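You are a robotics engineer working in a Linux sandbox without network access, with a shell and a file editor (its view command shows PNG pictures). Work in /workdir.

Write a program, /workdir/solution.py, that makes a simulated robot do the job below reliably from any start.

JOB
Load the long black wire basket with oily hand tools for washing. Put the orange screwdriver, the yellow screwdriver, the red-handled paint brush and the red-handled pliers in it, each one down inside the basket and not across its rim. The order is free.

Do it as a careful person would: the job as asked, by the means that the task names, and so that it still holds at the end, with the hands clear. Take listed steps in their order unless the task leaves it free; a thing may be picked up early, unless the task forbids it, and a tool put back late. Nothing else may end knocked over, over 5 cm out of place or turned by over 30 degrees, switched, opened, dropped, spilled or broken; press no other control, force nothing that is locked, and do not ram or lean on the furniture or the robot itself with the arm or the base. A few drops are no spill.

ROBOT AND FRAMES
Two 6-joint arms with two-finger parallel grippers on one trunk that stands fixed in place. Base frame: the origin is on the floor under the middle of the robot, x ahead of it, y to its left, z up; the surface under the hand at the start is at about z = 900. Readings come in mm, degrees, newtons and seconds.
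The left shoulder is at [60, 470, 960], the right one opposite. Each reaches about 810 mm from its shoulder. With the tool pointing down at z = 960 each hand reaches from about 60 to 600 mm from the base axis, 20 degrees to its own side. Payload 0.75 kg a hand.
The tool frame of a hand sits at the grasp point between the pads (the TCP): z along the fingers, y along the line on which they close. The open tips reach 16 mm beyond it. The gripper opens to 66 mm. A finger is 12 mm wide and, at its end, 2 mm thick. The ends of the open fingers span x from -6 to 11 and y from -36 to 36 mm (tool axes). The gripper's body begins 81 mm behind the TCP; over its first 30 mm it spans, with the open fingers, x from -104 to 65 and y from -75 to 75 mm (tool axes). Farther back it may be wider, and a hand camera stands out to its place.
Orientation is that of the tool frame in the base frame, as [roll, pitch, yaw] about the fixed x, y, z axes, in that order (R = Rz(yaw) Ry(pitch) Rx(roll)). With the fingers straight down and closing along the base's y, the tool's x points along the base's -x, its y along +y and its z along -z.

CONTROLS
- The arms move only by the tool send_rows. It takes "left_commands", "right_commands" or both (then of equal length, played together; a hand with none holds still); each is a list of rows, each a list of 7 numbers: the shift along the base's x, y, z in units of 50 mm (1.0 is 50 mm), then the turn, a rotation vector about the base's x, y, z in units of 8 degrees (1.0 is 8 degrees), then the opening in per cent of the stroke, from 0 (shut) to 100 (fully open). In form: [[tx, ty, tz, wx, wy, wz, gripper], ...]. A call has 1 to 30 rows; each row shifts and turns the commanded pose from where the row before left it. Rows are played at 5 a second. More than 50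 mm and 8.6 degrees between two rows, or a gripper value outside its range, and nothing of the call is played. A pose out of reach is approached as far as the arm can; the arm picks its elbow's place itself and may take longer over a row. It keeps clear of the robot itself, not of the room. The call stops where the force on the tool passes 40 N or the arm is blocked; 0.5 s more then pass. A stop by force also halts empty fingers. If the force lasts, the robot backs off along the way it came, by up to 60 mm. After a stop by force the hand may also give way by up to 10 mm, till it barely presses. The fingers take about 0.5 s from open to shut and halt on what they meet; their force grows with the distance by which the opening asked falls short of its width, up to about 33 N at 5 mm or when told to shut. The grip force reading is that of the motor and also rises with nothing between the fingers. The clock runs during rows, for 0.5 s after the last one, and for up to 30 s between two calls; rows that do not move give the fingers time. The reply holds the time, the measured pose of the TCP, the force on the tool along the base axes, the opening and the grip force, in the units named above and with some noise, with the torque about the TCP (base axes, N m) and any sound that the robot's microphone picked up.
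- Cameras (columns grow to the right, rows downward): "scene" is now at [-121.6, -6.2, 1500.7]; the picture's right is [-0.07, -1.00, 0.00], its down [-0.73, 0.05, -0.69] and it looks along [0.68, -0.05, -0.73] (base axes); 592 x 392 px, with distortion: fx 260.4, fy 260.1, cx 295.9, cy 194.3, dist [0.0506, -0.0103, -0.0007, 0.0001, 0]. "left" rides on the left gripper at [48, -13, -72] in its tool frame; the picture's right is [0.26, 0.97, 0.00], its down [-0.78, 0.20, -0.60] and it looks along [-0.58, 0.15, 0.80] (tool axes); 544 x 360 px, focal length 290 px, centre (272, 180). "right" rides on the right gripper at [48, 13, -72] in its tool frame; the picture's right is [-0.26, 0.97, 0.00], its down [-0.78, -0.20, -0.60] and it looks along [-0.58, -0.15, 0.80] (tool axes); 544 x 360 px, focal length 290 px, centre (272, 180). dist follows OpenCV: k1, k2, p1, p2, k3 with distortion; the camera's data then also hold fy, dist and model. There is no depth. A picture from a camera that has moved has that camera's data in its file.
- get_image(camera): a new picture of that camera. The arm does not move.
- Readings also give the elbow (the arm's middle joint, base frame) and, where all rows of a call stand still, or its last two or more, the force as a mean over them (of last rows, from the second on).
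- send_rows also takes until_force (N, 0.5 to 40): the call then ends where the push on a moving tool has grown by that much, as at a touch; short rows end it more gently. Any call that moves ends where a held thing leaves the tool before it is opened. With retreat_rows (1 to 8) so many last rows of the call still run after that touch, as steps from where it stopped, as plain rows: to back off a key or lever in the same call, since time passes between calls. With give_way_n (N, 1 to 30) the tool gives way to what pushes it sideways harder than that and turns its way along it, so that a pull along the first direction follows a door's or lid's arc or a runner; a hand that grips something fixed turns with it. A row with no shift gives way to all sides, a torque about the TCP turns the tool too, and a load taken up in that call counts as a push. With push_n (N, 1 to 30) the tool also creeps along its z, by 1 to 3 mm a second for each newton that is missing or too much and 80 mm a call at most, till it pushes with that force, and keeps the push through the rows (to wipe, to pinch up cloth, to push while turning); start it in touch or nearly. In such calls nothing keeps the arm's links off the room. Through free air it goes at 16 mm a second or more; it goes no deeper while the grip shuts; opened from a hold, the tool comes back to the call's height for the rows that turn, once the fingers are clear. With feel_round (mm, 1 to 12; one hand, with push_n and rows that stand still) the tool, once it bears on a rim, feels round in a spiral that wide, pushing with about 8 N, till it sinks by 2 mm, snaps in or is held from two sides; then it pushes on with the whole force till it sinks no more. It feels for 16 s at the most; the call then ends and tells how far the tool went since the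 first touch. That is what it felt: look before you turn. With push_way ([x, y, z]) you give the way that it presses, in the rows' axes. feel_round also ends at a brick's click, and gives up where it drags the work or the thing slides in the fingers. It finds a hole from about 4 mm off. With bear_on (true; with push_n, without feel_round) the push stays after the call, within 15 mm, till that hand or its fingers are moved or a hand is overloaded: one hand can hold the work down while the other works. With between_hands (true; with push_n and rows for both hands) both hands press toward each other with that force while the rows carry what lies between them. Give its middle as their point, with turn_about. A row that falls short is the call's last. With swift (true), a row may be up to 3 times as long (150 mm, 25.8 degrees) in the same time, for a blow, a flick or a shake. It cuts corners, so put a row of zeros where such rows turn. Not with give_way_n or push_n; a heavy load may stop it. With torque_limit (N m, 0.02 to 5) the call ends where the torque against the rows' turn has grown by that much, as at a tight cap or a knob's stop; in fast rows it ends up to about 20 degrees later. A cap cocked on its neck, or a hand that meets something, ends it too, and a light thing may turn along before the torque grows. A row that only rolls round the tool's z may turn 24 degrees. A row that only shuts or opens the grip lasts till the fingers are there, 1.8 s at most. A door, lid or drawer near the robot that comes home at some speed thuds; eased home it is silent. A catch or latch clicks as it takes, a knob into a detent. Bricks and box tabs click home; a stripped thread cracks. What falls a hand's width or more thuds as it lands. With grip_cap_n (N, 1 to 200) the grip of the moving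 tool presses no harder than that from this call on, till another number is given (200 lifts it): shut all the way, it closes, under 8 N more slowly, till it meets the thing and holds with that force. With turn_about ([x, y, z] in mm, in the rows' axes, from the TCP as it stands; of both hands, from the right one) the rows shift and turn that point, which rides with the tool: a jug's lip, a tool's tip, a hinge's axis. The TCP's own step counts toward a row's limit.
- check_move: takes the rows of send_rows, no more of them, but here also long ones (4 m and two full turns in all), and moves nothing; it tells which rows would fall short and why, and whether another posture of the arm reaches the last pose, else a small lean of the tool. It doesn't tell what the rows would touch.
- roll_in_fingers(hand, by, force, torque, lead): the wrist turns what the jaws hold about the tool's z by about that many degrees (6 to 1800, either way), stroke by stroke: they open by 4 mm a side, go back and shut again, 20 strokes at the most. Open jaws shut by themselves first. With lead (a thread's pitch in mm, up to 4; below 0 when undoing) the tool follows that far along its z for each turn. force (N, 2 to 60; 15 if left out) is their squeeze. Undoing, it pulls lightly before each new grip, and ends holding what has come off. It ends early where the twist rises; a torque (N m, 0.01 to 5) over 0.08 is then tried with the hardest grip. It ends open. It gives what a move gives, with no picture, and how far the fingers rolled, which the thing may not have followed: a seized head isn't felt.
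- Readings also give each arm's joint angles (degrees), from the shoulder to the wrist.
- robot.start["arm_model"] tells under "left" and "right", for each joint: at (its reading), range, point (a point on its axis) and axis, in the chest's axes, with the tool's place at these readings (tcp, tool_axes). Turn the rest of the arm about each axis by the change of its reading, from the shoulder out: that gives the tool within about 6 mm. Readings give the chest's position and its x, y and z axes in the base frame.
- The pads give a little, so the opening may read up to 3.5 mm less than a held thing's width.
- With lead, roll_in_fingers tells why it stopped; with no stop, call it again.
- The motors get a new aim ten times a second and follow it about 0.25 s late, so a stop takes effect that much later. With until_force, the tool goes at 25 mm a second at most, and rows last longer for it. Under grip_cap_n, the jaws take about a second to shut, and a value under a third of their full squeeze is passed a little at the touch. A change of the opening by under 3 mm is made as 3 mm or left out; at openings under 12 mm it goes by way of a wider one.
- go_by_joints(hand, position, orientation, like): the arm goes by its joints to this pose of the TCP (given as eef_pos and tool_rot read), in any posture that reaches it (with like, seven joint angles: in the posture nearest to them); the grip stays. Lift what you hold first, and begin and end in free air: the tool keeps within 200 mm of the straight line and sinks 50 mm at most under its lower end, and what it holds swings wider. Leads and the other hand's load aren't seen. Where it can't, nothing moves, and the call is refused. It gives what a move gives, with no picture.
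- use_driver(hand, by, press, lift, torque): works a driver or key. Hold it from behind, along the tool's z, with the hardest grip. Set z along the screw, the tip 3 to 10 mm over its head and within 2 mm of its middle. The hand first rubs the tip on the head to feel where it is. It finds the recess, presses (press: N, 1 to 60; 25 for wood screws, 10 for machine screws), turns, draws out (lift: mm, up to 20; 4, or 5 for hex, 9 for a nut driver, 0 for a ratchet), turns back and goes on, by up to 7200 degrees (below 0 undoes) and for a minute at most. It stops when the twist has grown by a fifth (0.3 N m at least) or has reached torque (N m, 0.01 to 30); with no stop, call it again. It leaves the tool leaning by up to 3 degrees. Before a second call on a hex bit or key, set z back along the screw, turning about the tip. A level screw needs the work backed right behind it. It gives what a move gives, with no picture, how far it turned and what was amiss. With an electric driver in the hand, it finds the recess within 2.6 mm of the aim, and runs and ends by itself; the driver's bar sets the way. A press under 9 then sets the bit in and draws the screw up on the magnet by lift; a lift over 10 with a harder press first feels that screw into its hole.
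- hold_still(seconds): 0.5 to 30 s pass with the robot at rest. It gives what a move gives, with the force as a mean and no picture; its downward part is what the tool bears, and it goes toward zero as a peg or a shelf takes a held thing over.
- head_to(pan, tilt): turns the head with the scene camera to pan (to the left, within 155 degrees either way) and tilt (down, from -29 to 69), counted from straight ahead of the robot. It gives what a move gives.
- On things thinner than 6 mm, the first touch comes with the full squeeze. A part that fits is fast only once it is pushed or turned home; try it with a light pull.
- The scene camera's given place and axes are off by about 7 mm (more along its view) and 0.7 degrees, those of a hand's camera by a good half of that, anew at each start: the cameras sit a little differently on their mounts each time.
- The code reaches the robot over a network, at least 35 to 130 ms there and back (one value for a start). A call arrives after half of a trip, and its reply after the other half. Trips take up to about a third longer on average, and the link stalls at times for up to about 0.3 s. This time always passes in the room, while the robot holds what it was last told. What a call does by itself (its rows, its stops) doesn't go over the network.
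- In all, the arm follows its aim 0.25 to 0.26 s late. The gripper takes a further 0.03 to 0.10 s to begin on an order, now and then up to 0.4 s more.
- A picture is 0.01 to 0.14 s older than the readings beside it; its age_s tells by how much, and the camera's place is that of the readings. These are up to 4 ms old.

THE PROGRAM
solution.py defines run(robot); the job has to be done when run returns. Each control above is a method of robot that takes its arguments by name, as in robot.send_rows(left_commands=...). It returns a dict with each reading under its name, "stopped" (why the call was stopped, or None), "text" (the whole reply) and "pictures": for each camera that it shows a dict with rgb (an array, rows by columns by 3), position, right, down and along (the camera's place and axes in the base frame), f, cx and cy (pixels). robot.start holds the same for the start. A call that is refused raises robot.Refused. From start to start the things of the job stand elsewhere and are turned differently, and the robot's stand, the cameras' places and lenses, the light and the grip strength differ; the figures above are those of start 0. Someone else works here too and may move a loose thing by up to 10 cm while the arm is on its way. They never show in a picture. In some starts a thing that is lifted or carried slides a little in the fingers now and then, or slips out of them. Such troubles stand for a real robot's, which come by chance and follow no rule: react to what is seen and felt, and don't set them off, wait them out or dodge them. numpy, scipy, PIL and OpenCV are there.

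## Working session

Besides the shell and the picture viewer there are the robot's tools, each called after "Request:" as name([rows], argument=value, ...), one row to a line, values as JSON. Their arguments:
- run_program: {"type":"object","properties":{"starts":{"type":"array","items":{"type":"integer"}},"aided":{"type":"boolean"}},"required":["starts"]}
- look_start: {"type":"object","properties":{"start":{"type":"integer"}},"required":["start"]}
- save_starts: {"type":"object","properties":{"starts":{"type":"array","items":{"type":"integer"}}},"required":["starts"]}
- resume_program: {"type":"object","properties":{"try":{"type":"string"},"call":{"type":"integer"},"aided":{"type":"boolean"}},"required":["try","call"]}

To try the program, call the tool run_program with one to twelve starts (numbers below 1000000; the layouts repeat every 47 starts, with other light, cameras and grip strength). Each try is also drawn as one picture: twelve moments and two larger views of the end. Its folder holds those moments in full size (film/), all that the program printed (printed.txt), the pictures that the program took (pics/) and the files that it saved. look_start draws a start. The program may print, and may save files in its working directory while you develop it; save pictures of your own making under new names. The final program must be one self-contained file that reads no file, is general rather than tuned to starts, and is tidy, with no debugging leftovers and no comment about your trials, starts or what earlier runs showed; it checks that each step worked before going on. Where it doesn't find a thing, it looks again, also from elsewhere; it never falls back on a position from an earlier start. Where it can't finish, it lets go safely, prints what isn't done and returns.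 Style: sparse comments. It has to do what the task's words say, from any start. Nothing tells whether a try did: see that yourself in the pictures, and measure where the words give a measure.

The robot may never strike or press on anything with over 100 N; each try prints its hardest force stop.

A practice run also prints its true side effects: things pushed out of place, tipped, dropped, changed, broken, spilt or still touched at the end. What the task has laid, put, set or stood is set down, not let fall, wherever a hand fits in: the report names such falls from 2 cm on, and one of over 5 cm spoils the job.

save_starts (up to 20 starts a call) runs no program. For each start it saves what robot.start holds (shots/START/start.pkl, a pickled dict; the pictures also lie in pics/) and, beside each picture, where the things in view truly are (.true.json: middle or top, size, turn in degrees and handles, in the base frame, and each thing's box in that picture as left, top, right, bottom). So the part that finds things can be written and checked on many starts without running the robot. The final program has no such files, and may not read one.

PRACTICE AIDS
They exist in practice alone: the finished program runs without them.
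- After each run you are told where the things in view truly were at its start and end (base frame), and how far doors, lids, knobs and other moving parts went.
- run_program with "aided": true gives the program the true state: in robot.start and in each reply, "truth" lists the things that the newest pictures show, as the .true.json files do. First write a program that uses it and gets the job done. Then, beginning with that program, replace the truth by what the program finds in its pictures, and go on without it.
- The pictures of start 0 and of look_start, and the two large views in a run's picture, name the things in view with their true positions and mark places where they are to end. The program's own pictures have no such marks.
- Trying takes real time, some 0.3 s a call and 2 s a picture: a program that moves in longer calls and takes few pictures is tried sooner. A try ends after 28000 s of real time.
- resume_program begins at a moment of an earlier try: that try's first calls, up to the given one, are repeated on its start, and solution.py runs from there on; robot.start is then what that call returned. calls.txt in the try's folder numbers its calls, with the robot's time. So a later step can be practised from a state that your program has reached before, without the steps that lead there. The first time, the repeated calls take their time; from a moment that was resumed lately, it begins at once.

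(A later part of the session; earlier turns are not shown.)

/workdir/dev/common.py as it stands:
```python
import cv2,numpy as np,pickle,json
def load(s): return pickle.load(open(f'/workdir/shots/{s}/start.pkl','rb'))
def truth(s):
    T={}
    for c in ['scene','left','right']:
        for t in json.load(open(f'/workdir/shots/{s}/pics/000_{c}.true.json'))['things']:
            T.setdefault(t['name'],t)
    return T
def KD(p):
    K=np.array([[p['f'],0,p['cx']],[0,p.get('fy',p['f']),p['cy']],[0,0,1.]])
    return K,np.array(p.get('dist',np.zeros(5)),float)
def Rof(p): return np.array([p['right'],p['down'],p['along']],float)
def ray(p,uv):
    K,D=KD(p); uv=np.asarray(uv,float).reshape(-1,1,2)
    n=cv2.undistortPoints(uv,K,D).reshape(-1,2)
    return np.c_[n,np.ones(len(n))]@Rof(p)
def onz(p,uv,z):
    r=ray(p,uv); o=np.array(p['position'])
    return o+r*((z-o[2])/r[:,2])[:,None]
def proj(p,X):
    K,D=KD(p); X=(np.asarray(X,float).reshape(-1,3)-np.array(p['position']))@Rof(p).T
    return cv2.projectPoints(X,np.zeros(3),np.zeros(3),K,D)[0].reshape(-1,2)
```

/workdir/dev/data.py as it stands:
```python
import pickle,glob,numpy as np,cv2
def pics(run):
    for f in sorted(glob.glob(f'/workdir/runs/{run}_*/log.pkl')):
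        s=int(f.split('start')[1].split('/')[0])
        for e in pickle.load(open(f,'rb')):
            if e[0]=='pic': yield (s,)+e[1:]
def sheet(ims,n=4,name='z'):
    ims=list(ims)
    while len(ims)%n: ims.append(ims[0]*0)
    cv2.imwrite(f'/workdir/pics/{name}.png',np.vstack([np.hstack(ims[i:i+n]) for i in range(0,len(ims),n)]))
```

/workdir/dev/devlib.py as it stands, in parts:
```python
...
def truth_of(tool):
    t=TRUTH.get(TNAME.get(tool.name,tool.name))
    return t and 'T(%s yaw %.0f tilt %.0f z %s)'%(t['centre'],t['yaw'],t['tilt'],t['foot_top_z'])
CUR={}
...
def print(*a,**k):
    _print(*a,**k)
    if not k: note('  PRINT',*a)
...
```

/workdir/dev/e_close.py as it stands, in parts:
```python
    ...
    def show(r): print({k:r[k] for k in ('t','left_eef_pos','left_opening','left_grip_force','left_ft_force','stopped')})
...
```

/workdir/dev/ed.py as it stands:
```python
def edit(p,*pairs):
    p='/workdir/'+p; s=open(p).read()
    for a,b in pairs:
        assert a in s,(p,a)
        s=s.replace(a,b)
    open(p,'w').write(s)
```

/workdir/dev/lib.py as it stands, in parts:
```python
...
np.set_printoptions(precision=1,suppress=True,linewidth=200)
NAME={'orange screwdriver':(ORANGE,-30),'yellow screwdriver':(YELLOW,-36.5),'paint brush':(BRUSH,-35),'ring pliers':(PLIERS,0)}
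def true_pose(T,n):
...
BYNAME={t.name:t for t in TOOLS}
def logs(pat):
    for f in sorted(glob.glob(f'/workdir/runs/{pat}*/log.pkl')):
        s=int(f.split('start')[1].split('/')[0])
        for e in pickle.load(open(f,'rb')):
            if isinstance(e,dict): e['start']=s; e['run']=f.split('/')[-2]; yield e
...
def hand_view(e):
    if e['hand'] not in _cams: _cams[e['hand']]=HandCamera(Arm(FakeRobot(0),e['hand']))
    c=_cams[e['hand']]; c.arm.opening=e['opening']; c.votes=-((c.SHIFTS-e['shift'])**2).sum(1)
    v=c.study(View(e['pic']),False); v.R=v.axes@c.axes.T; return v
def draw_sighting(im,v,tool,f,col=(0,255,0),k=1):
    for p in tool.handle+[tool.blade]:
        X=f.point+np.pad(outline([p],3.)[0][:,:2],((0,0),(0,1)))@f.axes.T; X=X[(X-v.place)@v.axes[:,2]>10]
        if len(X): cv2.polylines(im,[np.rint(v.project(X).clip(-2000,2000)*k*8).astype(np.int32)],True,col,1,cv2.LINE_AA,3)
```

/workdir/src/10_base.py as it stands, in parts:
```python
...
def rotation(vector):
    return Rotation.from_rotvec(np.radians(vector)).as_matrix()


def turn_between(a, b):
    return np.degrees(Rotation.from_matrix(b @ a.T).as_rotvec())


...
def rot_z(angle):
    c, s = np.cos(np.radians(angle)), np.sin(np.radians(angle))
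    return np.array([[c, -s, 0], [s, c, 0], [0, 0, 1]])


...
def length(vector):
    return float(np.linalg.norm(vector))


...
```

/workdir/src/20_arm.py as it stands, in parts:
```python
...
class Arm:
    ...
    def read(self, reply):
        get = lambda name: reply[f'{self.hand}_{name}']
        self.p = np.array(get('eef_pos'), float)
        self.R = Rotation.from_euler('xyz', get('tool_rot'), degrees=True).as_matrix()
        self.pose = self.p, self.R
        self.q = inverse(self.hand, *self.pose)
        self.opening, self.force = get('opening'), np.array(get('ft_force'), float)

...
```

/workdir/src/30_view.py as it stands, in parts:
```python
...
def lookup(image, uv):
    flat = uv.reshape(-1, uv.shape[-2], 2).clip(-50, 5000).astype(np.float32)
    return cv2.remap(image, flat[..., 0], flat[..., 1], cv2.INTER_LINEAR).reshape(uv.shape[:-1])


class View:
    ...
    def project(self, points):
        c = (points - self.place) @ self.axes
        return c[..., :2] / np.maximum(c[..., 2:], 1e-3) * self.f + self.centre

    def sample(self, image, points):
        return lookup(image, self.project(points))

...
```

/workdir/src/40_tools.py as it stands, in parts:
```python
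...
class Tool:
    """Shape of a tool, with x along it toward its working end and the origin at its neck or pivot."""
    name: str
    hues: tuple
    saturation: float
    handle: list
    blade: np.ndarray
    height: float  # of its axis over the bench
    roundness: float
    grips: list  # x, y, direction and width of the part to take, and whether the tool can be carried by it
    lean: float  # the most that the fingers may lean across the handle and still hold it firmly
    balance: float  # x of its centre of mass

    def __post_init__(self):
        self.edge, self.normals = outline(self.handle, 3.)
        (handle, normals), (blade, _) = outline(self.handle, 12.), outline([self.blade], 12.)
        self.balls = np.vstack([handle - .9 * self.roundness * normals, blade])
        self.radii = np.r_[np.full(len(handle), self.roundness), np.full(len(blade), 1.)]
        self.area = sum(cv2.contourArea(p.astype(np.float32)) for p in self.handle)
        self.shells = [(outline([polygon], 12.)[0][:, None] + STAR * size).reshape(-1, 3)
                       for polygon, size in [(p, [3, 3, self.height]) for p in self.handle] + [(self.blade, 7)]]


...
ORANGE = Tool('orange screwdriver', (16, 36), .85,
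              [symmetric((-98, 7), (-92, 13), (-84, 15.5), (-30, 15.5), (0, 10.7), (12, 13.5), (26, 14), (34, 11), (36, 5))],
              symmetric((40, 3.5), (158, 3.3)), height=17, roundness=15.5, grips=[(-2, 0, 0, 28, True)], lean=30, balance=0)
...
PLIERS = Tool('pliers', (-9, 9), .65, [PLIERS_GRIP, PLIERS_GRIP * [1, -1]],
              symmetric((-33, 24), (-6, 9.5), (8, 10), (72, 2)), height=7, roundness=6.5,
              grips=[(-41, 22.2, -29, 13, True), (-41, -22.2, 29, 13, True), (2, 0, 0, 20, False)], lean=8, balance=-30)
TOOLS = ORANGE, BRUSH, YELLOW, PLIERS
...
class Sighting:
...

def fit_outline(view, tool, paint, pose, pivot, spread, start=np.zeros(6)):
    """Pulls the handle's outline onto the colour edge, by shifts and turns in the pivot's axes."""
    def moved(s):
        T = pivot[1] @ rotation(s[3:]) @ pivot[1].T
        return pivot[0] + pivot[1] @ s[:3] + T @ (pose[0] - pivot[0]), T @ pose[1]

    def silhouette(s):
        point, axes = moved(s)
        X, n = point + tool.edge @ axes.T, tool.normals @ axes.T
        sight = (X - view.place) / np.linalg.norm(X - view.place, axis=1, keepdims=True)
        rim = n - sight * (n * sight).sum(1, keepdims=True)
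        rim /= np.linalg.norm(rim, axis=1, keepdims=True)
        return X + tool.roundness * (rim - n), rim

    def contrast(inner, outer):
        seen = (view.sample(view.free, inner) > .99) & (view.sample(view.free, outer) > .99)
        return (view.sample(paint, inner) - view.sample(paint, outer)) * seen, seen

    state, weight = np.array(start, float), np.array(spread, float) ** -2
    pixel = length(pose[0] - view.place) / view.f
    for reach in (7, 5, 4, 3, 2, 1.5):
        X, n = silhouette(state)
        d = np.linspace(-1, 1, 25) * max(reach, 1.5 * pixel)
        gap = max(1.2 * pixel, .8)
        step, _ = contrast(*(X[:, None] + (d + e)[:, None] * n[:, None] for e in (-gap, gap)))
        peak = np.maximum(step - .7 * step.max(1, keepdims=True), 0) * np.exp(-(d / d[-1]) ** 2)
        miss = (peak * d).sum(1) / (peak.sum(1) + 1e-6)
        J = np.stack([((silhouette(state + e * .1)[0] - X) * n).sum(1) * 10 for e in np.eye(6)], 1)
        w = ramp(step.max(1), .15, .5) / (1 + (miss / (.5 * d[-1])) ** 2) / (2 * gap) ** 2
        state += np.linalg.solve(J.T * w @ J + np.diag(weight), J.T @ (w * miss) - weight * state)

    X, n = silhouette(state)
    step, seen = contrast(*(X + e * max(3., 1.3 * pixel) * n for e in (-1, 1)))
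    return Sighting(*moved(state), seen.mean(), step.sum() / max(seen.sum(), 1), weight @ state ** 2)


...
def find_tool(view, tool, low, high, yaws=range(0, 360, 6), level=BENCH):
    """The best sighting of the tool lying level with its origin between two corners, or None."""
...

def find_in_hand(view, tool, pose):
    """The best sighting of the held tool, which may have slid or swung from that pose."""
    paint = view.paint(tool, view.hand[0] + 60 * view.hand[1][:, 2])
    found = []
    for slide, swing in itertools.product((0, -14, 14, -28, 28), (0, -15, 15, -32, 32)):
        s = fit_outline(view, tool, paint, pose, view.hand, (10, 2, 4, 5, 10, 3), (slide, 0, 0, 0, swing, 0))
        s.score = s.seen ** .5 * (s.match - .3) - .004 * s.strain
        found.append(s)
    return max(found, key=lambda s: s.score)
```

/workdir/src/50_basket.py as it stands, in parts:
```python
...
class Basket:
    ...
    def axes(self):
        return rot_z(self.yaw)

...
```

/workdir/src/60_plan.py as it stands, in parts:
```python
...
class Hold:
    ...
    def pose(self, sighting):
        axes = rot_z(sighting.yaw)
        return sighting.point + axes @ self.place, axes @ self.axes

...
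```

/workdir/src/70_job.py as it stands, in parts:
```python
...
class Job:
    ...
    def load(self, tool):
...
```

View /workdir/pics/z.png

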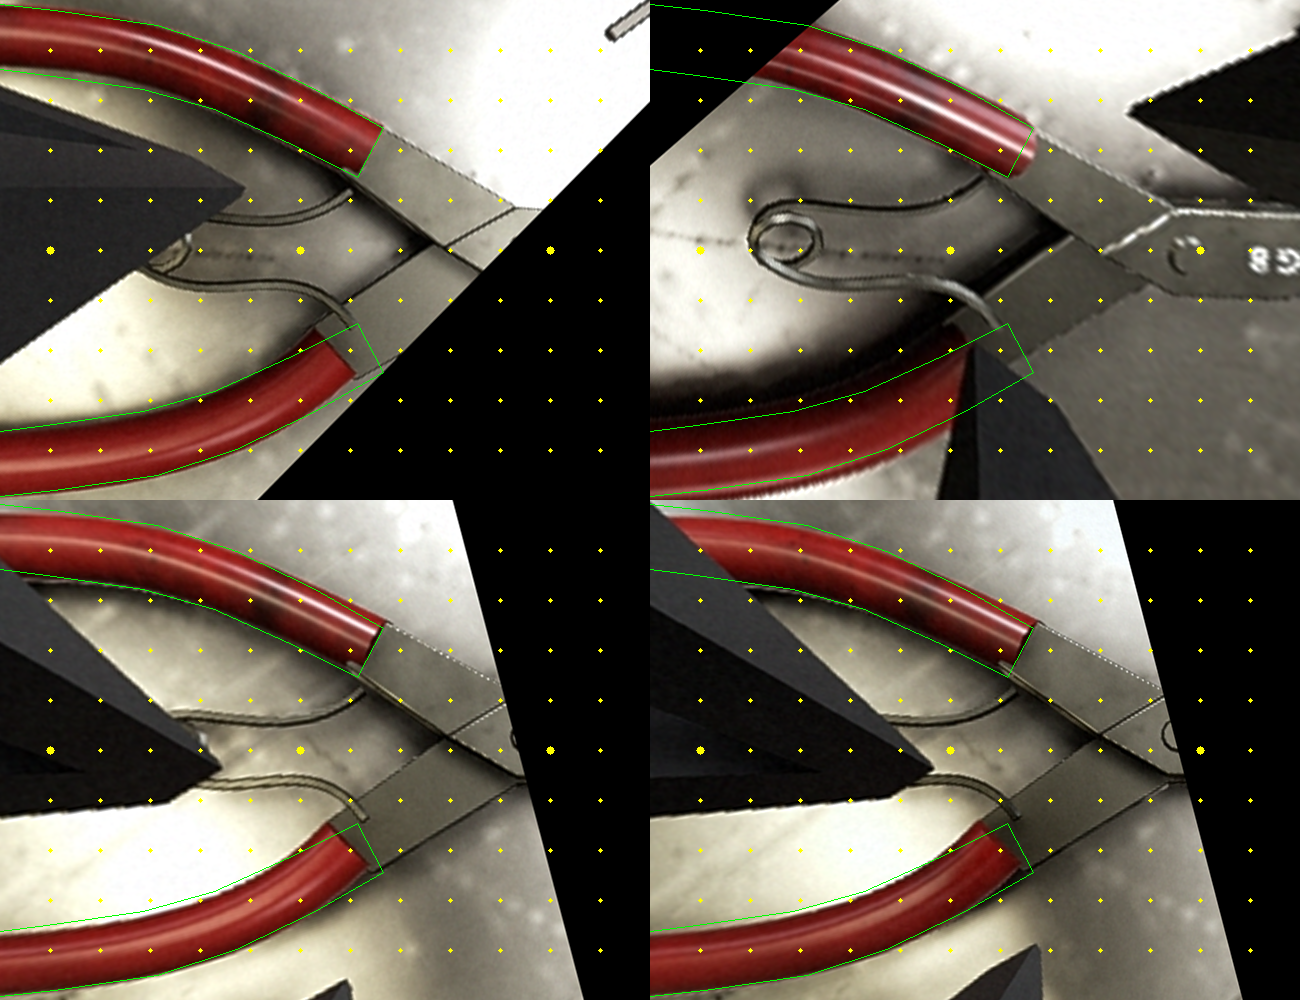

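```bash
cd /workdir && cat > dev/t_centre.py <<'E'
exec(open('/workdir/dev/lib.py').read())
prev=None
for e in logs(sys.argv[1]):
    if e['kind']!='hand': continue
    if e.get('by')=='sight' and e['hold'] and e['opening']<60:
        tool=BYNAME[e['hold'][0]]; place,G=e['hold'][1:]; v=hand_view(e); p,R=v.hand
        if p[2]<930+ (10 if tool is ORANGE else 0) and prev is not None:
            A=R@G.T; o=p-A@place; yaw=np.degrees(np.arctan2(A[1,0],A[0,0]))
            s=find_tool(v,tool,o[:2]-25,o[:2]+25,yaw+np.arange(-12,13,4))
            if s is None: continue
            g=min(tool.grips,key=lambda g:length(np.array(g[:2])-place[:2]))
            err=((s.point+s.axes@place)-p)@R
            print(e['start'],e['n'],tool.name[:3],'z%.0f'%p[2],'t%.0f'%(-np.degrees(np.arcsin(G[2,0]))),'err in hand',err.round(1),'turn',(turn_between(A,s.axes)@R).round(),'m %.2f'%s.match)
    prev=e
E
python3 dev/t_centre.py '02[03]'
```

```text
53 41 ora z918 t11 err in hand [-0.8  0.8 -0.1] turn [ 0.  2. -0.] m 0.76
53 99 pai z914 t-33 err in hand [-0.4  3.4  0.6] turn [0. 1. 1.] m 0.98
53 161 yel z920 t-32 err in hand [-0.9 -0.6 -1. ] turn [ 0.  1. -0.] m 0.98
53 232 pli z921 t11 err in hand [0.2 0.7 9.1] turn [-1. -2. -1.] m 0.98
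59 39 ora z921 t11 err in hand [-0.8  1.   0.3] turn [-0. -1.  0.] m 0.83
59 102 pai z914 t-0 err in hand [ 0.6  0.8 -4.1] turn [ 0.  0. -0.] m 0.99
59 204 yel z917 t-0 err in hand [-1.1  0.3  1.6] turn [1. 3. 0.] m 0.97
59 332 pli z921 t44 err in hand [ 0.1  1.6 -0.3] turn [ 1.  1. -0.] m 0.65
59 392 pli z925 t22 err in hand [ 3.7 -0.5  8.9] turn [-5. -2.  1.] m 0.96
59 436 pli z921 t-22 err in hand [-0.5  9.1  2.4] turn [-3. -1. -1.] m 1.00
59 497 pli z920 t-22 err in hand [-1.6  0.1  3.2] turn [-3.  2. -1.] m 0.99
72 37 ora z931 t-0 err in hand [ 3.  -2.6 -7.3] turn [0. 3. 1.] m 0.70
72 153 pai z914 t-33 err in hand [-0.8  1.8 -0.8] turn [ 1. -3.  0.] m 0.96
72 195 pai z916 t-0 err in hand [-2.4 -1.4 -0.9] turn [ 0.  3. -0.] m 1.00
72 251 yel z918 t-11 err in hand [-0.6 -0.2  0.5] turn [0. 3. 0.] m 0.99
72 285 yel z918 t-33 err in hand [-1.1 -0.8  6.6] turn [1. 1. 0.] m 0.96
72 359 pli z911 t-33 err in hand [-0.3 -1.  -2.2] turn [-3. -2. -0.] m 0.96
72 399 pli z917 t-0 err in hand [-2.5  1.9  2.4] turn [ 1.  2. -2.] m 0.88
75 24 ora z935 t-11 err in hand [ 0.7  2.4 23.1] turn [-0.  2.  0.] m 0.91
75 34 ora z912 t-11 err in hand [-1.4  2.1 -2.2] turn [-0.  1. -0.] m 0.88
75 92 pai z917 t-33 err in hand [ 0.7 -1.5 -0.9] turn [-0.  1. -1.] m 0.97
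75 156 yel z914 t-33 err in hand [-2.3 -3.3 -2.6] turn [ 1. -0.  0.] m 0.94
75 211 pli z919 t22 err in hand [-2.2 -1.9  6.8] turn [-3. -1.  1.] m 0.98
47 30 ora z939 t-33 err in hand [-3.2  0.8 25.9] turn [-0. -1. -0.] m 0.84
47 41 ora z919 t-33 err in hand [-3.  -0.   0.2] turn [ 0. -3.  0.] m 0.85
47 99 pai z914 t22 err in hand [-4.  -1.  -0.6] turn [0. 3. 1.] m 0.96
47 166 yel z917 t-22 err in hand [0.1 1.1 0.9] turn [ 0.  1. -0.] m 0.86
47 208 yel z917 t-0 err in hand [-1.4  1.3 -0.2] turn [0. 0. 1.] m 1.00
47 272 pli z916 t-11 err in hand [ 1.  -0.6 -1.1] turn [-2.  1. -0.] m 1.00
59 41 ora z921 t11 err in hand [ 2.4  0.8 -0.3] turn [ 0. -2.  0.] m 0.80
59 104 pai z913 t-0 err in hand [-6.2 -1.9  3.1] turn [-0.  1.  1.] m 0.96
59 168 yel z917 t-0 err in hand [1.5 2.2 1.9] turn [-1. -0.  1.] m 0.97
59 260 yel z911 t-33 err in hand [-1.1  3.7 -3.5] turn [-1. -1. -0.] m 0.99
59 322 pli z922 t44 err in hand [ 6.6  0.6 -2. ] turn [-1.  0.  1.] m 0.72
59 380 pli z926 t-22 err in hand [-3.5 -0.5 10.7] turn [ 1.  1. -1.] m 0.92
59 418 pli z922 t22 err in hand [1.3 2.7 4.2] turn [ 3. -2. -1.] m 0.89
59 466 pli z926 t-22 err in hand [-1.3  1.  10.1] turn [ 1.  0. -1.] m 0.92
59 504 pli z918 t-11 err in hand [-0.7 -0.8  0.8] turn [-0.  3.  0.] m 0.98
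72 36 ora z931 t-0 err in hand [ 3.5 -3.3 -7.1] turn [0. 2. 0.] m 0.68
72 113 pai z917 t33 err in hand [-0.  -3.8 -0.1] turn [-0.  3.  1.] m 0.99
72 169 yel z917 t-11 err in hand [-0.5 -0.3  0.5] turn [0. 3. 0.] m 0.97
72 230 pli z911 t-33 err in hand [ 0.9  0.3 -3.7] turn [-2. -1.  2.] m 1.00
72 273 pli z916 t22 err in hand [-1.5  2.3 -3.3] turn [ 2.  2. -1.] m 0.85
72 317 pli z916 t-0 err in hand [ 0.7 -2.2 -1.1] turn [-2.  0.  0.] m 0.98
75 32 ora z936 t-11 err in hand [-0.2  2.4 23.5] turn [-0.  1.  0.] m 0.91
75 44 ora z912 t-11 err in hand [-2.   2.5 -2.5] turn [-0.  1. -0.] m 0.87
75 101 pai z915 t-0 err in hand [-0.5  2.   0.2] turn [-1.  1.  0.] m 0.99
75 157 pai z915 t22 err in hand [1.8 3.3 0.1] turn [ 2.  4. -1.] m 0.97
75 210 pai z912 t-22 err in hand [-3.3 -2.8 -1.5] turn [-1. -2. -1.] m 0.89
75 270 yel z914 t-33 err in hand [-2.3 -1.1 -2.6] turn [0. 0. 0.] m 0.98
75 333 pli z917 t-22 err in hand [-1.8  2.1  3.4] turn [ 1.  4. -1.] m 0.93
```

```bash
cd /workdir && ls runs | tr '\n' ' '; python3 - <<'E'
import sys
sys.path.insert(0,'/workdir/dev'); from ed import edit
edit('src/40_tools.py',
('''def fit_outline(view, tool, paint, pose, pivot, spread, start=np.zeros(6)):
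    """Pulls the handle's outline onto the colour edge, by shifts and turns in the pivot's axes."""
    def moved(s):
        T = pivot[1] @ rotation(s[3:]) @ pivot[1].T
        return pivot[0] + pivot[1] @ s[:3] + T @ (pose[0] - pivot[0]), T @ pose[1]

    def silhouette(s):
        point, axes = moved(s)
        X, n = point + tool.edge @ axes.T, tool.normals @ axes.T
        sight = (X - view.place) / np.linalg.norm(X - view.place, axis=1, keepdims=True)
        rim = n - sight * (n * sight).sum(1, keepdims=True)
        rim /= np.linalg.norm(rim, axis=1, keepdims=True)
        return X + tool.roundness * (rim - n), rim

    def contrast(inner, outer):
        seen = (view.sample(view.free, inner) > .99) & (view.sample(view.free, outer) > .99)
        return (view.sample(paint, inner) - view.sample(paint, outer)) * seen, seen

    state, weight''','''def moved(pose, pivot, change):
    """The pose after a shift and a turn in the pivot's axes."""
    T = pivot[1] @ rotation(change[3:]) @ pivot[1].T
    return pivot[0] + pivot[1] @ change[:3] + T @ (pose[0] - pivot[0]), T @ pose[1]


def silhouette(view, tool, pose):
    X, n = pose[0] + tool.edge @ pose[1].T, tool.normals @ pose[1].T
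    sight = (X - view.place) / np.linalg.norm(X - view.place, axis=1, keepdims=True)
    rim = n - sight * (n * sight).sum(1, keepdims=True)
    rim /= np.linalg.norm(rim, axis=1, keepdims=True)
    return X + tool.roundness * (rim - n), rim


def contrast(view, paint, points, across):
    """Fall of the colour across each of the points, and whether both sides are in view."""
    uv = view.project(np.array([points - across, points + across]))
    seen = lookup(view.free, uv).min(0) > .99
    return -np.diff(lookup(paint, uv), axis=0)[0] * seen, seen


def fit_outline(view, tool, paint, pose, pivot, spread, start=np.zeros(6)):
    """Pulls the handle's outline onto the colour edge, by shifts and turns in the pivot's axes."""
    rim = lambda change: silhouette(view, tool, moved(pose, pivot, change))
    state, weight'''),
("        X, n = silhouette(state)\n        d =","        X, n = rim(state)\n        d ="),
("step, _ = contrast(*(X[:, None] + (d + e)[:, None] * n[:, None] for e in (-gap, gap)))","step, _ = contrast(view, paint, X[:, None] + d[:, None] * n[:, None], gap * n[:, None])"),
("((silhouette(state + e * .1)[0]","((rim(state + e * .1)[0]"),
('''    X, n = silhouette(state)
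    step, seen = contrast(*(X + e * max(3., 1.3 * pixel) * n for e in (-1, 1)))
    return Sighting(*moved(state),''','''    X, n = rim(state)
    step, seen = contrast(view, paint, X, max(3., 1.3 * pixel) * n)
    return Sighting(*moved(pose, pivot, state),'''))
E
cat > dev/mk_held.py <<'E'
exec(open('/workdir/dev/lib.py').read())
D=[];nom=None
for e in logs('0[12]'):
    if e['kind']!='hand' or 'by' not in e: continue
    if e['by']!='check_hold': nom=None; continue
    first=nom is None
    if first: nom=e['hold']
    e['nom']=nom; e['first']=first; D.append(e)
pickle.dump(D,open('/workdir/dev/held.pkl','wb')); print(len(D),sum(e['first'] for e in D),sorted({e['run'] for e in D}))
E
python3 dev/mk_held.py
```

```text
002_start1 004_start0 005_start0 006_start0 007_start0 008_start0 009_start0 009_start1 009_start13 009_start3 009_start4 009_start9 010_start0 010_start12 010_start16 010_start2 010_start20 010_start27 010_start34 010_start5 011_start16 011_start30 012_start0 013_start0 013_start12 013_start13 013_start25 014_start12 014_start47 015_start47 016_start12 017_start47 018_start53 018_start59 018_start72 018_start75 019_start72 020_start53 020_start59 020_start72 020_start75 021_start1 022_start1 023_start47 023_start59 023_start72 023_start75 188 49 ['014_start12', '014_start47', '020_start53', '020_start59', '020_start72', '020_start75', '023_start47', '023_start59', '023_start72', '023_start75']
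```

```bash
cd /workdir && python3 - <<'E'
import re
s=open('src/40_tools.py').read()
i=s.index('def find_in_hand')
s=s[:i]+'''def find_in_hand(view, tool, pose, way):
    """The best sighting of the held tool, which may have slid, swung or rolled from that pose; way is that of the gripped part."""
    tcp, R = view.hand
    paint = view.paint(tool, tcp)
    along = pose[1] @ rot_z(way)[:, 0]
    across = np.cross(along, R[:, 1])
    across /= length(across)
    pivot = tcp, np.array([along, np.cross(across, along), across]).T
    spread = np.array([10, 2, 4, tool.roll, 16, 3])
    merit = lambda seen, match, strain: seen ** .5 * (match - .3) - .006 * strain

    slides = np.array(list(itertools.product(range(-30, 31, 6), [0], (-5, 0, 5))))
    starts = []
    for roll, swing in itertools.product(np.arange(-2.5, 2.6, .5) * tool.roll if tool.roll > 8 else [0], range(-60, 61, 6)):
        changes = np.c_[slides, np.tile([roll, swing, 0], (len(slides), 1))]
        X, n = silhouette(view, tool, moved(pose, pivot, np.array([0, 0, 0, roll, swing, 0])))
        step, seen = contrast(view, paint, X + (slides @ pivot[1].T)[:, None], 4.5 * n)
        merits = merit(seen.mean(1), step.sum(1) / np.maximum(seen.sum(1), 1), ((changes / spread) ** 2).sum(1))
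        starts.append((merits.max(), changes[merits.argmax()]))
    starts.sort(key=lambda start: -start[0])
    found = [fit_outline(view, tool, paint, pose, pivot, spread, change) for _, change in starts[:6]]
    found.append(fit_outline(view, tool, paint, pose, pivot, spread / 3))
    for s in found:
        s.score = merit(s.seen, s.match, s.strain)
    return found
'''
s=s.replace("    balance: float  # x of its centre of mass\n","    balance: float  # x of its centre of mass\n    roll: float = 4.  # how far it may roll between the fingers\n")
s=s.replace("lean=8, balance=-30)","lean=8, balance=-30, roll=16)")
open('src/40_tools.py','w').write(s)
E
cat > dev/t_held.py <<'E'
exec(open('/workdir/dev/lib.py').read())
ims=[]; show=eval(sys.argv[2]) if len(sys.argv)>2 else ()
pick=eval(sys.argv[1])
for e in pickle.load(open('/workdir/dev/held.pkl','rb')):
    if not pick(e): continue
    tool=BYNAME[e['nom'][0]]; place,G=e['nom'][1:]; v=hand_view(e); p,R=v.hand
    way=-np.sign(place[1])*27 if tool is PLIERS and abs(place[1])>10 else 0
    A=R@G.T; o=p-A@place; t0=time.time(); F=find_in_hand(v,tool,(o,A),way); dt=time.time()-t0
    f=max(F[:-1],key=lambda s:s.score); stay=F[-1]
    T=R.T@f.axes@A.T@R; sh=R.T@(f.point+f.axes@place-p)
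    t=e['truth'][tool.name.replace('pliers','ring pliers')]; tilt=lambda A:np.degrees(np.arccos(A[2,2]))
    low=lambda o,A:(o[2]+tool.balls@A[2]-tool.radii).min()
    print(e['run'][1:3],e['start'],e['n'],tool.name[:3],'+' if G[0,0]>0 else '-',sh.round().astype(int),turn_between(np.eye(3),T).round().astype(int),'m %.2f sc %.2f|stay %.2f %.2f|tilt %.0f %.0f T%d|low %+.0f %+.0f'%(f.match,f.score,stay.match,stay.score,tilt(A),tilt(f.axes),t['tilt'],low(o,A)-t['foot_top_z'][0],low(f.point,f.axes)-t['foot_top_z'][0]))
    if show(e) if callable(show) else (e['start'],e['n']) in show:
        im=e['pic']['rgb'][:,:,::-1].copy(); draw_sighting(im,v,tool,Sighting(o,A),(255,128,0)); draw_sighting(im,v,tool,f); cv2.putText(im,'%s %d %d'%(e['run'][:3],e['start'],e['n']),(4,350),0,.7,(0,255,255),2); ims.append(cv2.resize(im,(408,270),interpolation=cv2.INTER_AREA))
print(dt)
if ims: sheet(ims,4)
E
python3 dev/t_held.py 'lambda e:e["run"]>"02" and (e["first"] or e["nom"][0][:2]=="ye" and e["start"]==59)'
```

```text
20 53 46 ora + [-1  1  3] [0 4 0] m 0.84 sc 0.40|stay 0.86 0.40|tilt 1 4 T3|low +11 +3
20 53 103 pai - [-4 -1  1] [2 2 1] m 1.00 sc 0.42|stay 1.00 0.38|tilt 1 3 T1|low +4 -2
20 53 169 yel + [-1  1  0] [-1 -7  0] m 0.95 sc 0.45|stay 0.95 0.45|tilt 1 6 T12|low +2 -5
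20 53 236 pli - [1 2 6] [ 0  1 -1] m 1.00 sc 0.37|stay 0.99 0.35|tilt 1 1 T1|low +5 -1
20 59 44 ora + [-5  1  3] [0 0 2] m 0.80 sc 0.37|stay 0.80 0.34|tilt 1 1 T4|low +12 +10
20 59 106 pai + [-1  0 -1] [ 0 -1  3] m 0.97 sc 0.46|stay 0.93 0.41|tilt 0 1 T0|low +3 +3
20 59 208 yel + [-2  1  1] [0 5 1] m 0.91 sc 0.37|stay 0.85 0.33|tilt 0 6 T2|low +4 -2
20 59 212 yel + [-18   2   0] [-1 17 -2] m 0.76 sc 0.26|stay 0.50 0.11|tilt 42 25 T36|low +3 +50
20 59 215 yel + [-20   2   0] [-1 18 -2] m 0.82 sc 0.30|stay 0.50 0.11|tilt 42 24 T36|low +2 +53
20 59 221 yel + [-20   2   0] [-1 18 -2] m 0.71 sc 0.23|stay 0.53 0.12|tilt 42 23 T35|low +2 +53
20 59 226 yel + [-2  1  1] [0 5 1] m 1.00 sc 0.42|stay 0.95 0.39|tilt 26 31 T29|low +11 +5
20 59 230 yel + [-3  1 -1] [-1  9 -4] m 0.87 sc 0.32|stay 0.41 0.05|tilt 49 40 T43|low +4 +23
20 59 234 yel + [-2  1  1] [0 5 1] m 1.00 sc 0.42|stay 1.00 0.42|tilt 25 29 T28|low +10 +4
20 59 240 yel + [-2  1  1] [0 5 1] m 1.00 sc 0.42|stay 0.95 0.39|tilt 26 30 T29|low +11 +5
20 59 244 yel + [-2  1  1] [0 4 1] m 0.97 sc 0.40|stay 0.90 0.35|tilt 26 30 T30|low +11 +6
20 59 336 pli + [1 1 3] [-5  2  8] m 0.14 sc -0.14|stay 0.01 -0.23|tilt 1 10 T47|low +90 +68
20 59 396 pli - [15 -2 -2] [-23 -12   9] m 1.00 sc 0.43|stay 0.22 -0.09|tilt 1 27 T25|low +49 -3
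20 59 440 pli + [-3  2  5] [10  5  4] m 0.97 sc 0.46|stay 0.96 0.39|tilt 4 16 T18|low +15 -13
20 59 501 pli + [-3  1  2] [3 2 0] m 0.97 sc 0.40|stay 0.97 0.37|tilt 1 3 T5|low +10 +3
20 72 46 ora - [-6  0 -4] [0 3 0] m 0.93 sc 0.37|stay 0.85 0.30|tilt 1 3 T27|low +16 +19
20 72 103 ora - [-2  0  3] [0 9 0] m 0.83 sc 0.30|stay 0.82 0.29|tilt 1 8 T12|low +6 -4
20 72 199 pai - [-4  0  0] [ 0  3 -1] m 1.00 sc 0.40|stay 1.00 0.38|tilt 0 3 T1|low +4 -0
20 72 289 yel + [-2  0  2] [ 0 10  1] m 0.88 sc 0.40|stay 0.91 0.39|tilt 2 10 T90|low +5 -7
20 72 407 pli + [-4  1  1] [ 1  6 -1] m 0.92 sc 0.37|stay 0.92 0.34|tilt 0 6 T0|low +2 -8
20 75 39 ora + [-4  1 -1] [0 2 0] m 0.88 sc 0.43|stay 0.88 0.42|tilt 1 2 T3|low +3 +1
20 75 96 pai + [0 0 0] [ 0 -1 -1] m 0.98 sc 0.42|stay 0.97 0.41|tilt 0 1 T1|low +7 +6
20 75 160 yel - [-4  1 -1] [ 1  9 -2] m 1.00 sc 0.45|stay 1.00 0.46|tilt 2 9 T3|low +4 -7
20 75 215 pli - [ 0 -1  4] [-1  2  3] m 1.00 sc 0.40|stay 0.99 0.41|tilt 1 3 T1|low +4 +0
23 47 46 ora + [-2  2 -3] [ 0 -1  0] m 0.78 sc 0.29|stay 0.79 0.29|tilt 1 0 T3|low +8 +10
23 47 103 pai + [-4 -1  0] [-1  3  1] m 0.92 sc 0.48|stay 0.92 0.47|tilt 0 3 T1|low -1 -3
23 47 212 yel - [-3  2  0] [0 3 0] m 0.97 sc 0.38|stay 0.89 0.33|tilt 1 2 T4|low +5 +5
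23 47 276 pli + [ 2  4 -3] [-4  1  2] m 1.00 sc 0.53|stay 0.95 0.47|tilt 1 3 T0|low +1 -1
23 59 46 ora + [-3  1  0] [1 0 1] m 0.83 sc 0.38|stay 0.82 0.37|tilt 0 0 T4|low +10 +10
23 59 108 pai - [-7 -1  3] [0 1 0] m 1.00 sc 0.40|stay 1.00 0.39|tilt 1 1 T1|low +2 -1
23 59 172 yel - [1 1 1] [0 0 0] m 0.91 sc 0.36|stay 0.86 0.32|tilt 1 0 T2|low +4 +3
23 59 176 yel - [-2  2  7] [  0 -23  -2] m 0.82 sc 0.30|stay 0.58 0.16|tilt 39 18 T34|low +2 +43
23 59 180 yel - [1 1 1] [0 0 0] m 0.93 sc 0.37|stay 0.86 0.33|tilt 15 15 T18|low +9 +7
23 59 184 yel - [-2  2  7] [  0 -23  -2] m 0.81 sc 0.30|stay 0.59 0.16|tilt 44 22 T38|low +3 +42
23 59 188 yel - [-4  2  8] [  0 -20  -3] m 0.80 sc 0.28|stay 0.60 0.17|tilt 43 23 T37|low +3 +34
23 59 193 yel - [1 1 1] [0 0 0] m 0.99 sc 0.41|stay 0.88 0.34|tilt 19 19 T22|low +10 +8
23 59 197 yel - [-5  2  7] [-1 -8 -3] m 0.95 sc 0.38|stay 0.61 0.17|tilt 42 34 T36|low +2 +9
23 59 203 yel - [-4  2  8] [  0 -19  -3] m 0.82 sc 0.29|stay 0.59 0.17|tilt 43 24 T36|low +3 +32
23 59 264 yel + [-3  1  0] [ 0 -3  0] m 0.90 sc 0.30|stay 0.89 0.29|tilt 2 2 T4|low -2 -3
23 59 268 yel + [-3  1  0] [ 0 -1  0] m 0.74 sc 0.22|stay 0.73 0.21|tilt 36 37 T40|low +17 +16
23 59 274 yel + [-3  1  0] [ 0 -1  0] m 0.85 sc 0.28|stay 0.85 0.27|tilt 37 39 T41|low +16 +14
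23 59 280 yel + [-3  1 -2] [ 1 10 -3] m 0.84 sc 0.30|stay 0.76 0.21|tilt 35 27 T39|low +17 +38
23 59 330 pli + [ 14   0 -15] [-13  -6  12] m 0.21 sc -0.10|stay -0.00 -0.24|tilt 1 19 T24|low +58 +33
23 59 470 pli + [-3  3  5] [ 5 11  3] m 1.00 sc 0.44|stay 0.82 0.28|tilt 0 12 T16|low +33 +8
23 59 508 pli + [-1  2 -3] [-6  9  3] m 0.99 sc 0.53|stay 0.97 0.50|tilt 0 11 T6|low +10 -5
23 72 45 ora - [ -2   0 -10] [ 0 10  0] m 0.79 sc 0.30|stay 0.44 0.07|tilt 1 9 T7|low +2 +1
23 72 117 pai - [-4 -1  4] [0 8 2] m 0.94 sc 0.37|stay 0.92 0.35|tilt 0 7 T5|low +15 -1
23 72 173 yel + [-2  1  0] [-1  4  1] m 0.96 sc 0.42|stay 0.96 0.43|tilt 0 4 T3|low +5 +0
23 72 321 pli - [ 0 -2  1] [-3 -1  1] m 0.96 sc 0.33|stay 0.95 0.32|tilt 3 6 T2|low +3 +2
23 75 49 ora + [-3  1  1] [0 5 0] m 0.88 sc 0.44|stay 0.88 0.41|tilt 1 5 T3|low +5 -3
23 75 105 pai - [-1  1  1] [0 1 0] m 0.99 sc 0.39|stay 0.99 0.39|tilt 0 1 T1|low +4 +3
23 75 161 pai - [-5  0  0] [ 0 35  0] m 0.45 sc 0.05|stay 0.07 -0.13|tilt 1 34 T34|low +77 +5
23 75 214 pai + [3 0 3] [ -2 -14   0] m 0.95 sc 0.42|stay 0.89 0.36|tilt 1 13 T20|low +42 +12
23 75 274 yel - [-3  1 -1] [0 5 0] m 1.00 sc 0.47|stay 1.00 0.47|tilt 2 5 T4|low +4 +4
23 75 337 pli + [-4  3  1] [0 9 4] m 0.92 sc 0.45|stay 0.87 0.38|tilt 0 10 T0|low +3 -14
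0.1797480583190918
```

```bash
cd /workdir && python3 dev/t_held.py 'lambda e:(e["run"][:3],e["start"],e["n"]) in [("020",59,212),("020",59,226),("020",59,230),("020",59,336),("023",59,176),("023",59,280),("023",59,330),("023",75,161),("023",75,214),("023",72,45),("023",59,470),("020",59,396)]' 'lambda e:1' >/dev/null; python3 - <<'E'
exec(open('/workdir/dev/lib.py').read())
a=cv2.imread('pics/z.png'); ims=[]
for e in pickle.load(open('/workdir/dev/held.pkl','rb')):
    if (e["run"][:3],e["start"],e["n"]) in [("020",59,212),("023",59,176),("023",59,330),("023",75,161)]:
        v=hand_view(e); ims.append(cv2.resize(cv2.cvtColor((v.paint(BYNAME[e['nom'][0]],v.hand[0])*200+55*v.free).astype(np.uint8),cv2.COLOR_GRAY2BGR),(408,270)))
cv2.imwrite('pics/z.png',np.vstack([a,np.hstack(ims)]))
E
```

```text
(no output)
```

View /workdir/pics/z.png

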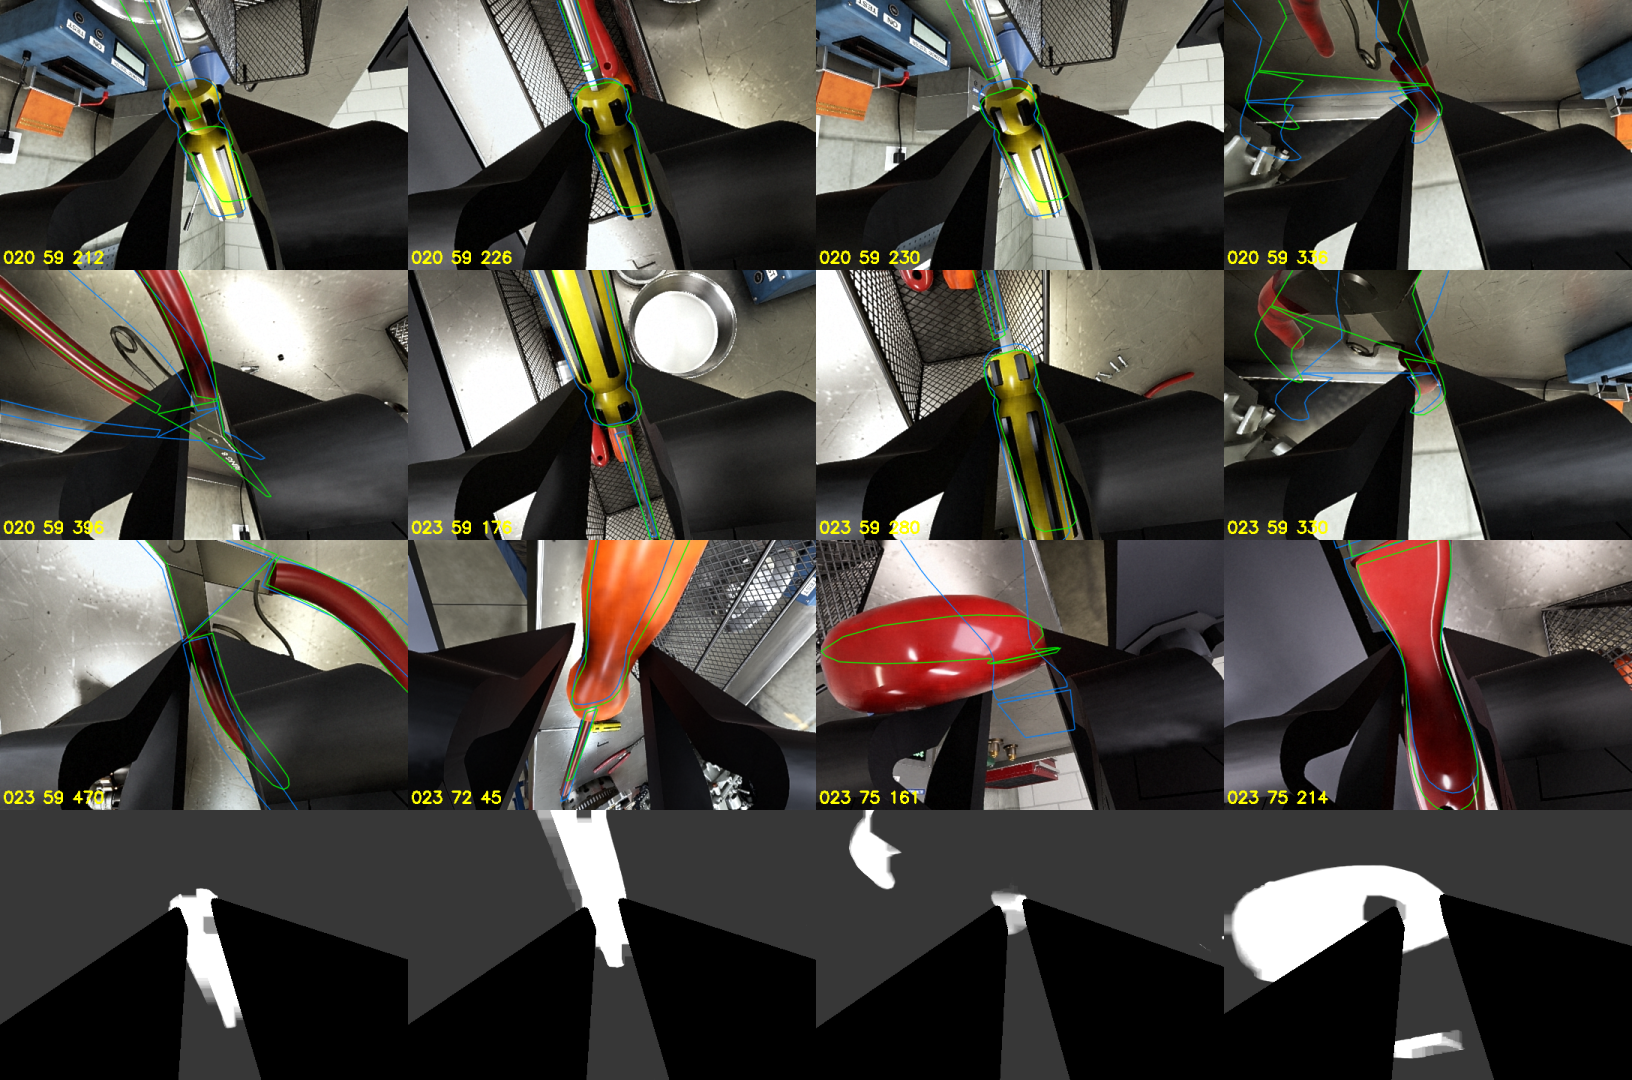

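```bash
cd /workdir && cat dev/e_margin.py; cat runs/022_start1/printed.txt | head -30
```

```text
def _run(robot):
    job=Job(robot); job.park(); job.survey(); job.clutter.room=np.full(job.clutter.full.shape,200.)
    for tool,grip,tilt in TRIALS:
      try:
        job.park(); lead=job.on_bench(job.survey(),tool); tool.grips=[(*grip,True)]
        H=[h for hand in SIDE for h in holds(hand,tool) if abs(h.axes[2,1])<.01 and abs(abs(np.degrees(np.arcsin(h.axes[2,0])))-tilt)<2]
        hold=min(H,key=lambda h:pick_cost(h,lead,job.basket,job.clutter)); hold.firm=False
        arm=job.arms[hold.hand]; arm.set_opening(66); arm.swing(*hold.above(lead,165)); seen=job.sight(hold,lead,170)
        seen=job.grasp(hold,seen); low=arm.pose
        arm.move(*hold.lifted(arm.pose,25),step=8); job.cameras[hold.hand].look(False)
        out=[]
        for cap in (200,24,20,17,14,12,10,8,6,5,4,3):
            r=robot.send_rows(**{hold.hand+'_commands':[[0,0,0,0,0,0,0]]*5},grip_cap_n=cap); arm.read(r)
            t=TRUTH[TNAME.get(tool.name,tool.name)]; out.append('%.0f:%d/%d'%(r[hold.hand+'_grip_force'],t['tilt'],t['foot_top_z'][0]))
            if t['foot_top_z'][0]<903: break
        print(tool.name,grip,fmt(hold),'op %.1f'%arm.opening,' '.join(out))
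        robot.send_rows(**{hold.hand+'_commands':[[0,0,0,0,0,0,0]]*2},grip_cap_n=200)
        arm.move(*hold.lifted(low,-14),step=8); arm.let_go(hold.width+APPROACH); arm.move(*hold.lifted(low,130))
      except Trouble as e:
        print(tool.name,grip,'trouble',e); robot.send_rows(**{hold.hand+'_commands':[[0,0,0,0,0,0,60]]*2},grip_cap_n=200); arm.let_go(40); arm.move(arm.p*[1,1,0]+[0,0,1070])
TRIALS=[(PLIERS,(-57,30.5,-25,13),0),(PLIERS,(-46,25,-28,13),0),(PLIERS,(-38,20.5,-30,13),0),(PLIERS,(-28,14.5,-30,12),0),(PLIERS,(-46,-25,28,13),0),(PLIERS,(-46,25,-28,13),33),
        (BRUSH,(0,0,0,22),0),(BRUSH,(10,0,0,24),0),(BRUSH,(70,0,0,45),0),(YELLOW,(0,0,0,20),0),(YELLOW,(-20,0,0,20),0)]
pliers (-57, 30.5, -25, 13) H(right pli t-0 l0 - WEAK) op 0.0 25:0/934 25:0/935 25:0/936 16:0/936 16:0/937 19:0/899
pliers (-46, 25, -28, 13) H(right pli t-0 l0 - WEAK) op 12.7 24:0/928 25:0/929 25:1/930 16:0/931 16:0/931 12:1/932 10:2/930 8:19/894
pliers (-38, 20.5, -30, 13) H(right pli t-0 l0 - WEAK) op 13.3 26:2/921 25:2/922 25:2/923 16:2/923 15:2/924 13:2/924 11:3/922 8:5/918 7:6/917 5:12/903 6:13/902
pliers (-28, 14.5, -30, 12) H(right pli t-0 l0 - WEAK) op 13.0 25:1/923 25:1/924 25:1/925 16:1/927 16:1/927 13:3/922 10:11/904 8:15/896
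pliers (-46, -25, 28, 13) H(right pli t-0 l0 + WEAK) op 12.0 25:1/940 25:1/940 25:1/940 16:1/940 16:1/940 13:20/893
pliers (-46, 25, -28, 13) trouble stopped in row 4 (right hand): the held thing left the tool; the commanded pose is now the measured one
paint brush (0, 0, 0, 22) H(left pai t-0 l0 - WEAK) op 22.3 25:2/942 25:3/943 25:3/943 16:3/943 16:3/943 13:3/944 10:3/944 8:3/941 8:4/938 5:20/895
paint brush (10, 0, 0, 24) H(left pai t-0 l0 - WEAK) op 26.4 25:1/942 25:1/943 25:1/943 15:1/944 14:1/944 12:1/944 11:1/944 8:2/943 8:2/943 3:23/895
paint brush (70, 0, 0, 45) H(left pai t-0 l0 + WEAK) op 51.0 25:0/938 25:0/939 25:0/939 16:1/940 16:1/940 13:1/941 10:1/941 8:1/942 7:1/942 5:1/942 6:1/942 3:19/896
yellow screwdriver (0, 0, 0, 20) H(right yel t-0 l0 - WEAK) op 16.6 25:2/941 25:2/941 25:2/942 16:2/942 16:2/942 13:2/943 10:2/943 8:2/943 8:2/943 5:3/944 6:3/944 3:3/943
yellow screwdriver (-20, 0, 0, 20) H(right yel t-0 l0 - WEAK) op 20.4 25:3/933 25:3/933 25:3/934 16:4/934 15:4/934 13:3/935 10:3/935 8:3/936 8:3/936 5:3/936 5:3/937 3:3/937
```

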